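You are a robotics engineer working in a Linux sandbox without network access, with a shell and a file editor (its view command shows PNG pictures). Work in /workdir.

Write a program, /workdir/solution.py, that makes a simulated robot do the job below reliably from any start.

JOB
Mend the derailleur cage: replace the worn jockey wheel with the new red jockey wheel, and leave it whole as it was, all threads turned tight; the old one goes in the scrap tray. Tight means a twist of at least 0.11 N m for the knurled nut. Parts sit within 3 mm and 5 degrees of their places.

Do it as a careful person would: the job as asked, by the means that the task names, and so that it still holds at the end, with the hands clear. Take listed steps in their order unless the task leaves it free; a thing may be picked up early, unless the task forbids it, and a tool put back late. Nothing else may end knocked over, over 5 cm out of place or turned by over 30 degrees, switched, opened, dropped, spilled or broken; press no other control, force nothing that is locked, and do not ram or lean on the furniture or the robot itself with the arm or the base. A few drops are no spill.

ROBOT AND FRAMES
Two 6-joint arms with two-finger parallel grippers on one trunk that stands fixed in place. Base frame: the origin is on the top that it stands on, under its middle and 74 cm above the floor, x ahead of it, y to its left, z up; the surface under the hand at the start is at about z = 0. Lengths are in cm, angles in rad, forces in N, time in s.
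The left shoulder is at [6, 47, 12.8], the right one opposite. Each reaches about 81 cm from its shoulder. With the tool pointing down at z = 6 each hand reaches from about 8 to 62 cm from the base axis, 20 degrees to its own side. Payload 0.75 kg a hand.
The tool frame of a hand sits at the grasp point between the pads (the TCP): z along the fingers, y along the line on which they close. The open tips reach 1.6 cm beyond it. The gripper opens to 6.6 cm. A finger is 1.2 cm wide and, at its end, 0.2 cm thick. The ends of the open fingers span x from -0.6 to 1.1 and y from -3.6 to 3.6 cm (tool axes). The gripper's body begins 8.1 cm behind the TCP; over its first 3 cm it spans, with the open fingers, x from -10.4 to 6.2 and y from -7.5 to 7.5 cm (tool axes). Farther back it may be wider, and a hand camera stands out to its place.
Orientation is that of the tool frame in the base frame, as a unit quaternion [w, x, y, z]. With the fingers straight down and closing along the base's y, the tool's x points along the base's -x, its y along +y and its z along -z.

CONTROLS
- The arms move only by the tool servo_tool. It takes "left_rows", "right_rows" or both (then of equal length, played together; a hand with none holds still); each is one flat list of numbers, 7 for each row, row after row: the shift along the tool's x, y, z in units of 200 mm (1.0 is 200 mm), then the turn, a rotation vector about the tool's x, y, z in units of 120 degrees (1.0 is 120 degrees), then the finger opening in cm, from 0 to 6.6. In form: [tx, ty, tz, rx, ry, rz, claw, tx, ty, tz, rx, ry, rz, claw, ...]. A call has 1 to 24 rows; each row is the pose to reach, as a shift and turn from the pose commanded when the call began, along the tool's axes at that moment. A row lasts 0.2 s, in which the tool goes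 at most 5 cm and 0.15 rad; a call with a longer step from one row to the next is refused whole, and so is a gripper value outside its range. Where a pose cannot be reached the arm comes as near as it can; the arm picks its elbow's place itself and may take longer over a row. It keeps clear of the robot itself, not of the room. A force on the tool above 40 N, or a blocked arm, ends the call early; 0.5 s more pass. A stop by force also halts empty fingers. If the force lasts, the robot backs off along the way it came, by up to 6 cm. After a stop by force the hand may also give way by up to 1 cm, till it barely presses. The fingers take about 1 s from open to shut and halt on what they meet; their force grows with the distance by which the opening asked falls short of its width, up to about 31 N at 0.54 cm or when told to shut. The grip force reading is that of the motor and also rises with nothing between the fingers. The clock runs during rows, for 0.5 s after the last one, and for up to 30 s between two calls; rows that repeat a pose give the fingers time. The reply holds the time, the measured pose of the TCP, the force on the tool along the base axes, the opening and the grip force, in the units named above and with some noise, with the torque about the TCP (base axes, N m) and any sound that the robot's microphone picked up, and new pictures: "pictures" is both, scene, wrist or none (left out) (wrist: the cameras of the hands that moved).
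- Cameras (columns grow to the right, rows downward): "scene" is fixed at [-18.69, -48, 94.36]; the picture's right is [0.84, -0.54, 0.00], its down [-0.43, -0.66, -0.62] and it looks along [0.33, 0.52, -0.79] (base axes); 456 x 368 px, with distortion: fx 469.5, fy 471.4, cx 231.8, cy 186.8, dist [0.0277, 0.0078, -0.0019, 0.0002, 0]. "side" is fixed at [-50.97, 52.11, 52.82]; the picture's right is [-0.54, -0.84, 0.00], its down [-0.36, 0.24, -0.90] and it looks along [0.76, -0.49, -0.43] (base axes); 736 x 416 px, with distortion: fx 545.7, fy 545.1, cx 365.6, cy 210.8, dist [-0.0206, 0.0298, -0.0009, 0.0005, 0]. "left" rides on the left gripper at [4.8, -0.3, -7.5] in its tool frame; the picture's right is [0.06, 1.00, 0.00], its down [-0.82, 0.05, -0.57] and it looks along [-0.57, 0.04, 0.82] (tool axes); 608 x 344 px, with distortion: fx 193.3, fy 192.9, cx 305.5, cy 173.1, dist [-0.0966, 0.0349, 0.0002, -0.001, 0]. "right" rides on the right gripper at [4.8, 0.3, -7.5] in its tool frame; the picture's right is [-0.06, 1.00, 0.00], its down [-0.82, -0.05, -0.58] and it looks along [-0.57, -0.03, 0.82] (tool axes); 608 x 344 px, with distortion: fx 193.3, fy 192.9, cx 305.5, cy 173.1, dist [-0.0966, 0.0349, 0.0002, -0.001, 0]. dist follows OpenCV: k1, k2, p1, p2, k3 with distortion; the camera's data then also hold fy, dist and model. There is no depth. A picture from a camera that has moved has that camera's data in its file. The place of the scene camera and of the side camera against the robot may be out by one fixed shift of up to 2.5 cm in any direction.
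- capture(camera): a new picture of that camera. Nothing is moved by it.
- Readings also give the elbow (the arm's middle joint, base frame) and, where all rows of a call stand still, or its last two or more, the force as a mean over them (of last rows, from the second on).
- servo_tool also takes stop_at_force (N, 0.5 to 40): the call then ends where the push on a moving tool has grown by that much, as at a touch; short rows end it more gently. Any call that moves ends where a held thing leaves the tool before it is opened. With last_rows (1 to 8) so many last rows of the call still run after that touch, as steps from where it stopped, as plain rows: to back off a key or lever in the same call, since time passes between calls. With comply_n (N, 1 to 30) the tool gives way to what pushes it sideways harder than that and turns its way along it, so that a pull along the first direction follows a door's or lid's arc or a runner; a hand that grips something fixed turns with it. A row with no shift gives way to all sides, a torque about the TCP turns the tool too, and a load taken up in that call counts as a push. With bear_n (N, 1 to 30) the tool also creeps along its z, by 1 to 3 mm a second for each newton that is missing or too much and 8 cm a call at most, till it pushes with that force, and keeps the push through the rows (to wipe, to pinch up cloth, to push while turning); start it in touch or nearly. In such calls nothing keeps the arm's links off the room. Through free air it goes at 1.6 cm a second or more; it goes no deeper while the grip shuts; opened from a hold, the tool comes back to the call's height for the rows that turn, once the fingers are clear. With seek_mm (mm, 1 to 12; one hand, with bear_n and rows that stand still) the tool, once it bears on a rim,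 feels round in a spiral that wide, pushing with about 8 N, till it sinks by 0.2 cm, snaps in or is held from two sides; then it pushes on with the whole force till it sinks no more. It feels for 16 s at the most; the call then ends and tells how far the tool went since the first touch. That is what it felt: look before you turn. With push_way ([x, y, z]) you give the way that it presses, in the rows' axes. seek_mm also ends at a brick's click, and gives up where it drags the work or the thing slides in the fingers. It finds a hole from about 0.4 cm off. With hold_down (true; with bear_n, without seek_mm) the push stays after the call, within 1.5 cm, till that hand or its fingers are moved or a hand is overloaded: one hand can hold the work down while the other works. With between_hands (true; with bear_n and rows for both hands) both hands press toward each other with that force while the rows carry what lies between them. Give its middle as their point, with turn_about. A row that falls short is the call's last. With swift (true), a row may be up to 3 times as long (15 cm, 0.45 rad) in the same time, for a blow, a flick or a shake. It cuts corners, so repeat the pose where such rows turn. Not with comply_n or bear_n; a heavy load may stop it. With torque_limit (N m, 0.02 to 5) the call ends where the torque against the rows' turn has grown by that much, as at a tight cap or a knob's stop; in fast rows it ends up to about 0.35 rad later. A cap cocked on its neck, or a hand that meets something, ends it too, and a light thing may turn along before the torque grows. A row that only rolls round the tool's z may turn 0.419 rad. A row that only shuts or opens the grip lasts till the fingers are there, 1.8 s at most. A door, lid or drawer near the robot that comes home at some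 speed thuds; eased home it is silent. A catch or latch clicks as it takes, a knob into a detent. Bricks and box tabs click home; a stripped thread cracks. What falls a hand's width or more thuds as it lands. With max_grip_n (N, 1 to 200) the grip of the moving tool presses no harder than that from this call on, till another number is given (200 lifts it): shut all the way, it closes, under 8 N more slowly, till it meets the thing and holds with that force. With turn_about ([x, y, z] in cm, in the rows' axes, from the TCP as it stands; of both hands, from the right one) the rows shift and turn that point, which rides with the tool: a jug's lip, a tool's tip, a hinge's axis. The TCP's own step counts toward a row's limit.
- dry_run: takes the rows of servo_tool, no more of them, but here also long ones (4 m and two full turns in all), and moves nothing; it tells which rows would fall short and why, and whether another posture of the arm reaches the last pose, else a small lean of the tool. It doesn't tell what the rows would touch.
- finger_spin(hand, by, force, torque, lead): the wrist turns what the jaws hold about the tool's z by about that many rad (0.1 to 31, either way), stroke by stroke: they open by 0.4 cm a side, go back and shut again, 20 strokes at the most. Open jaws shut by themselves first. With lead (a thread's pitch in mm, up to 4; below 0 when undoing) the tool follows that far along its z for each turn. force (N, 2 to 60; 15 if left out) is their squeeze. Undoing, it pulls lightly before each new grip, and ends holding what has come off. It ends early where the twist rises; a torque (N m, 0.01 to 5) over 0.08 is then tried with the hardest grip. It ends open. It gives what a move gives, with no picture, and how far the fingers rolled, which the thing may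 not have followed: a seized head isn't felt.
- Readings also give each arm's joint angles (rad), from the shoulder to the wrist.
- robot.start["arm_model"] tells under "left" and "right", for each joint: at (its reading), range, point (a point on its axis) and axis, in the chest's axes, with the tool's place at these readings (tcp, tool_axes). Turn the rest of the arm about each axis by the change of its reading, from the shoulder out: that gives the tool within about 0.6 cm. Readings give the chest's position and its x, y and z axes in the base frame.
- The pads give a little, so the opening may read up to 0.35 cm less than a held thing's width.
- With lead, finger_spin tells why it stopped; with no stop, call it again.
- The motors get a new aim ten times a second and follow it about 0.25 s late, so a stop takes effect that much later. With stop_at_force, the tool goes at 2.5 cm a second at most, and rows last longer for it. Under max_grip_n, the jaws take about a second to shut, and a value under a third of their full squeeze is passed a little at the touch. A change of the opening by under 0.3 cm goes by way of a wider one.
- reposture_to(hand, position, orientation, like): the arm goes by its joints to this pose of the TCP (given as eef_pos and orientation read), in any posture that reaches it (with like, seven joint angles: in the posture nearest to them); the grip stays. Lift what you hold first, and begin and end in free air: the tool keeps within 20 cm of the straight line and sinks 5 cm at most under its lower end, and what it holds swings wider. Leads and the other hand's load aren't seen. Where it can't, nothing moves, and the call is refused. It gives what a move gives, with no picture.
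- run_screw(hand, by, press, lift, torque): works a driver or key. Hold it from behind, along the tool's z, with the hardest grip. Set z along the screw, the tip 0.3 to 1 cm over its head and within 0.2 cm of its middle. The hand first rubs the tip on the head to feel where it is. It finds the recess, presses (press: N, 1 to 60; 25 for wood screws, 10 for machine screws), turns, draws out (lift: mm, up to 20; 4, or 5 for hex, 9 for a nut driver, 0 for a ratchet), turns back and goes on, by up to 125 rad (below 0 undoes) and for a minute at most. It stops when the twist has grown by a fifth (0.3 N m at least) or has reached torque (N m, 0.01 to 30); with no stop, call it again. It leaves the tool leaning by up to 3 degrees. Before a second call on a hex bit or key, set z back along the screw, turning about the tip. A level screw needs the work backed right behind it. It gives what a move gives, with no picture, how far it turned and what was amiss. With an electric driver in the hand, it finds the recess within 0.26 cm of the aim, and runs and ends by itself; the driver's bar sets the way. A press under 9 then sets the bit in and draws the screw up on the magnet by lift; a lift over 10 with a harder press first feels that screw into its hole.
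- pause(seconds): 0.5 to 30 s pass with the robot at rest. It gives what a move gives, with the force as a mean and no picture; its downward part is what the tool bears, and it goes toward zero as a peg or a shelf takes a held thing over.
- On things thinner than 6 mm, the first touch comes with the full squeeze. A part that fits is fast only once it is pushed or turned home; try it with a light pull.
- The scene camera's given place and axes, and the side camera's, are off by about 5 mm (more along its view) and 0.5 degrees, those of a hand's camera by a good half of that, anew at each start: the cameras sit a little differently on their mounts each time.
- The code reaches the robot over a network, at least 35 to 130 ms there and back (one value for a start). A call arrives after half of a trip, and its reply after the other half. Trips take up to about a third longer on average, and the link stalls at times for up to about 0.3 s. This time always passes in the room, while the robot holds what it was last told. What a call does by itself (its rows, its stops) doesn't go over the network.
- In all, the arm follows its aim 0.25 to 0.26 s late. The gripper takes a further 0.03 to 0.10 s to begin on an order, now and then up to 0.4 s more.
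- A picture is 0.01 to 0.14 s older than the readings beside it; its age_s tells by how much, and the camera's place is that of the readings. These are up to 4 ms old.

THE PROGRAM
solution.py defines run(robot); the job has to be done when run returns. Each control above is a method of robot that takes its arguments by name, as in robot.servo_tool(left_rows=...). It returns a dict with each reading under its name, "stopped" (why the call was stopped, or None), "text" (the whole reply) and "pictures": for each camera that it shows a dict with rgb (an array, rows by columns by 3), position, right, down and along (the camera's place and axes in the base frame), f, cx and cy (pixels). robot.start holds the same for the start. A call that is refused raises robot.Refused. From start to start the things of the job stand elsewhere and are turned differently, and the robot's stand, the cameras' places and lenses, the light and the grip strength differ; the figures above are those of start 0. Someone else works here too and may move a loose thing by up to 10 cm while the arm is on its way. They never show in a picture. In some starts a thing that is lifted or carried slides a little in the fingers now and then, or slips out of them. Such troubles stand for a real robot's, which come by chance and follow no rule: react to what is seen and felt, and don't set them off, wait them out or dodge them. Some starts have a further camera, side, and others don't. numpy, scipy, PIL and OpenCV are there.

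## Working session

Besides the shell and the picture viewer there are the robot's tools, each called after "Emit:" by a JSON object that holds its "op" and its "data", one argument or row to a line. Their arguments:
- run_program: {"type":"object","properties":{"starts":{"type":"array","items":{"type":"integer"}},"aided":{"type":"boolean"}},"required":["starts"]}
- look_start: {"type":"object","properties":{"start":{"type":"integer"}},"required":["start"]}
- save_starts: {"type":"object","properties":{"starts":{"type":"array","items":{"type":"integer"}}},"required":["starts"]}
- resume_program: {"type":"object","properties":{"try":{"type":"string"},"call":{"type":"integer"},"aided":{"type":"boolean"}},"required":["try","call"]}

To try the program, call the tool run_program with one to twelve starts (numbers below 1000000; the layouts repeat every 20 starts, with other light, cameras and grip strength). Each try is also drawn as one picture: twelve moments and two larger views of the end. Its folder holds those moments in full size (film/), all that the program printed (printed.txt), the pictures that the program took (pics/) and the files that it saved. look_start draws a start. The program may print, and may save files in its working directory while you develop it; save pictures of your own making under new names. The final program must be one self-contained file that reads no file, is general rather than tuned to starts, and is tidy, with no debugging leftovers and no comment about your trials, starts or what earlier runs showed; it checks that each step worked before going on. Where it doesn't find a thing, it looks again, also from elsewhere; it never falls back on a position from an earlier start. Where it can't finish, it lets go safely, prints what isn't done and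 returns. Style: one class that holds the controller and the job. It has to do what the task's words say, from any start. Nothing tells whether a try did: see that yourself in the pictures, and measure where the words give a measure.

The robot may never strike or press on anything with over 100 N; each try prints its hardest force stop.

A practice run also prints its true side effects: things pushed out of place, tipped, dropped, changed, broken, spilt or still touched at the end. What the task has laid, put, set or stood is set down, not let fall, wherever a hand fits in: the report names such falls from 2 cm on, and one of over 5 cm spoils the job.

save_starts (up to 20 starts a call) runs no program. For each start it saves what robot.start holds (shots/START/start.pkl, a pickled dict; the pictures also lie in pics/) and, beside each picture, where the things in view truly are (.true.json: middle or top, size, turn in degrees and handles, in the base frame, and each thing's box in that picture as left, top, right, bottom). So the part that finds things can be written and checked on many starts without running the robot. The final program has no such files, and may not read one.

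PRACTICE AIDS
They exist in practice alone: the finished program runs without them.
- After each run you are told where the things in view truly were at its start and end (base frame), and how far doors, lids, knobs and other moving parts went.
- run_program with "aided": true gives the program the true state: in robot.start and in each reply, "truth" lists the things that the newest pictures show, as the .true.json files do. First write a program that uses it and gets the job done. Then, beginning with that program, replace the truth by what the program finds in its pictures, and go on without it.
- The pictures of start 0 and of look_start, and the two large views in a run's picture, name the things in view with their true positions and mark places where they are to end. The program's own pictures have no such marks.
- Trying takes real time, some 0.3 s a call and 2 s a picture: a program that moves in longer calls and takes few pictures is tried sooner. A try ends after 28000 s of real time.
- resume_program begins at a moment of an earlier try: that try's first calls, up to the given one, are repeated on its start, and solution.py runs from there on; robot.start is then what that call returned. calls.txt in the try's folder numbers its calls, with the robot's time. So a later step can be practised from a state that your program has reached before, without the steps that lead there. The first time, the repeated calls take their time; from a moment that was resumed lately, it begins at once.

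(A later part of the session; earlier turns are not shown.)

View /tmp/cover_check_061.png

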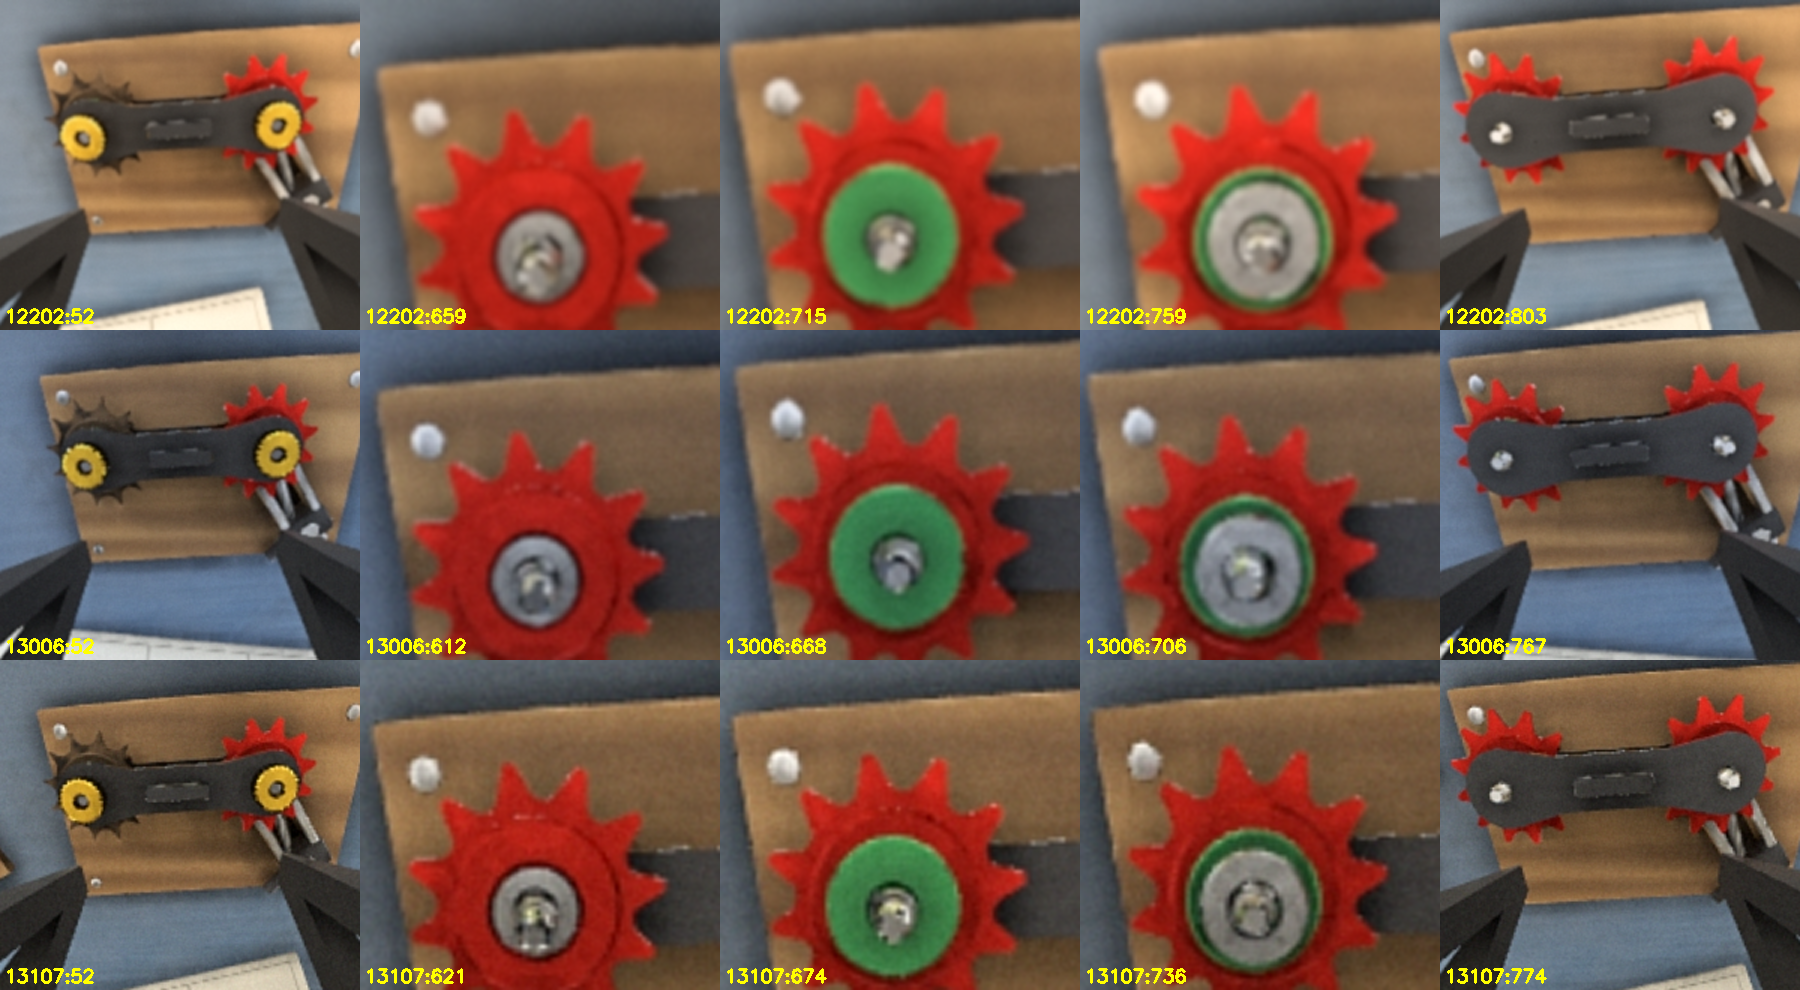

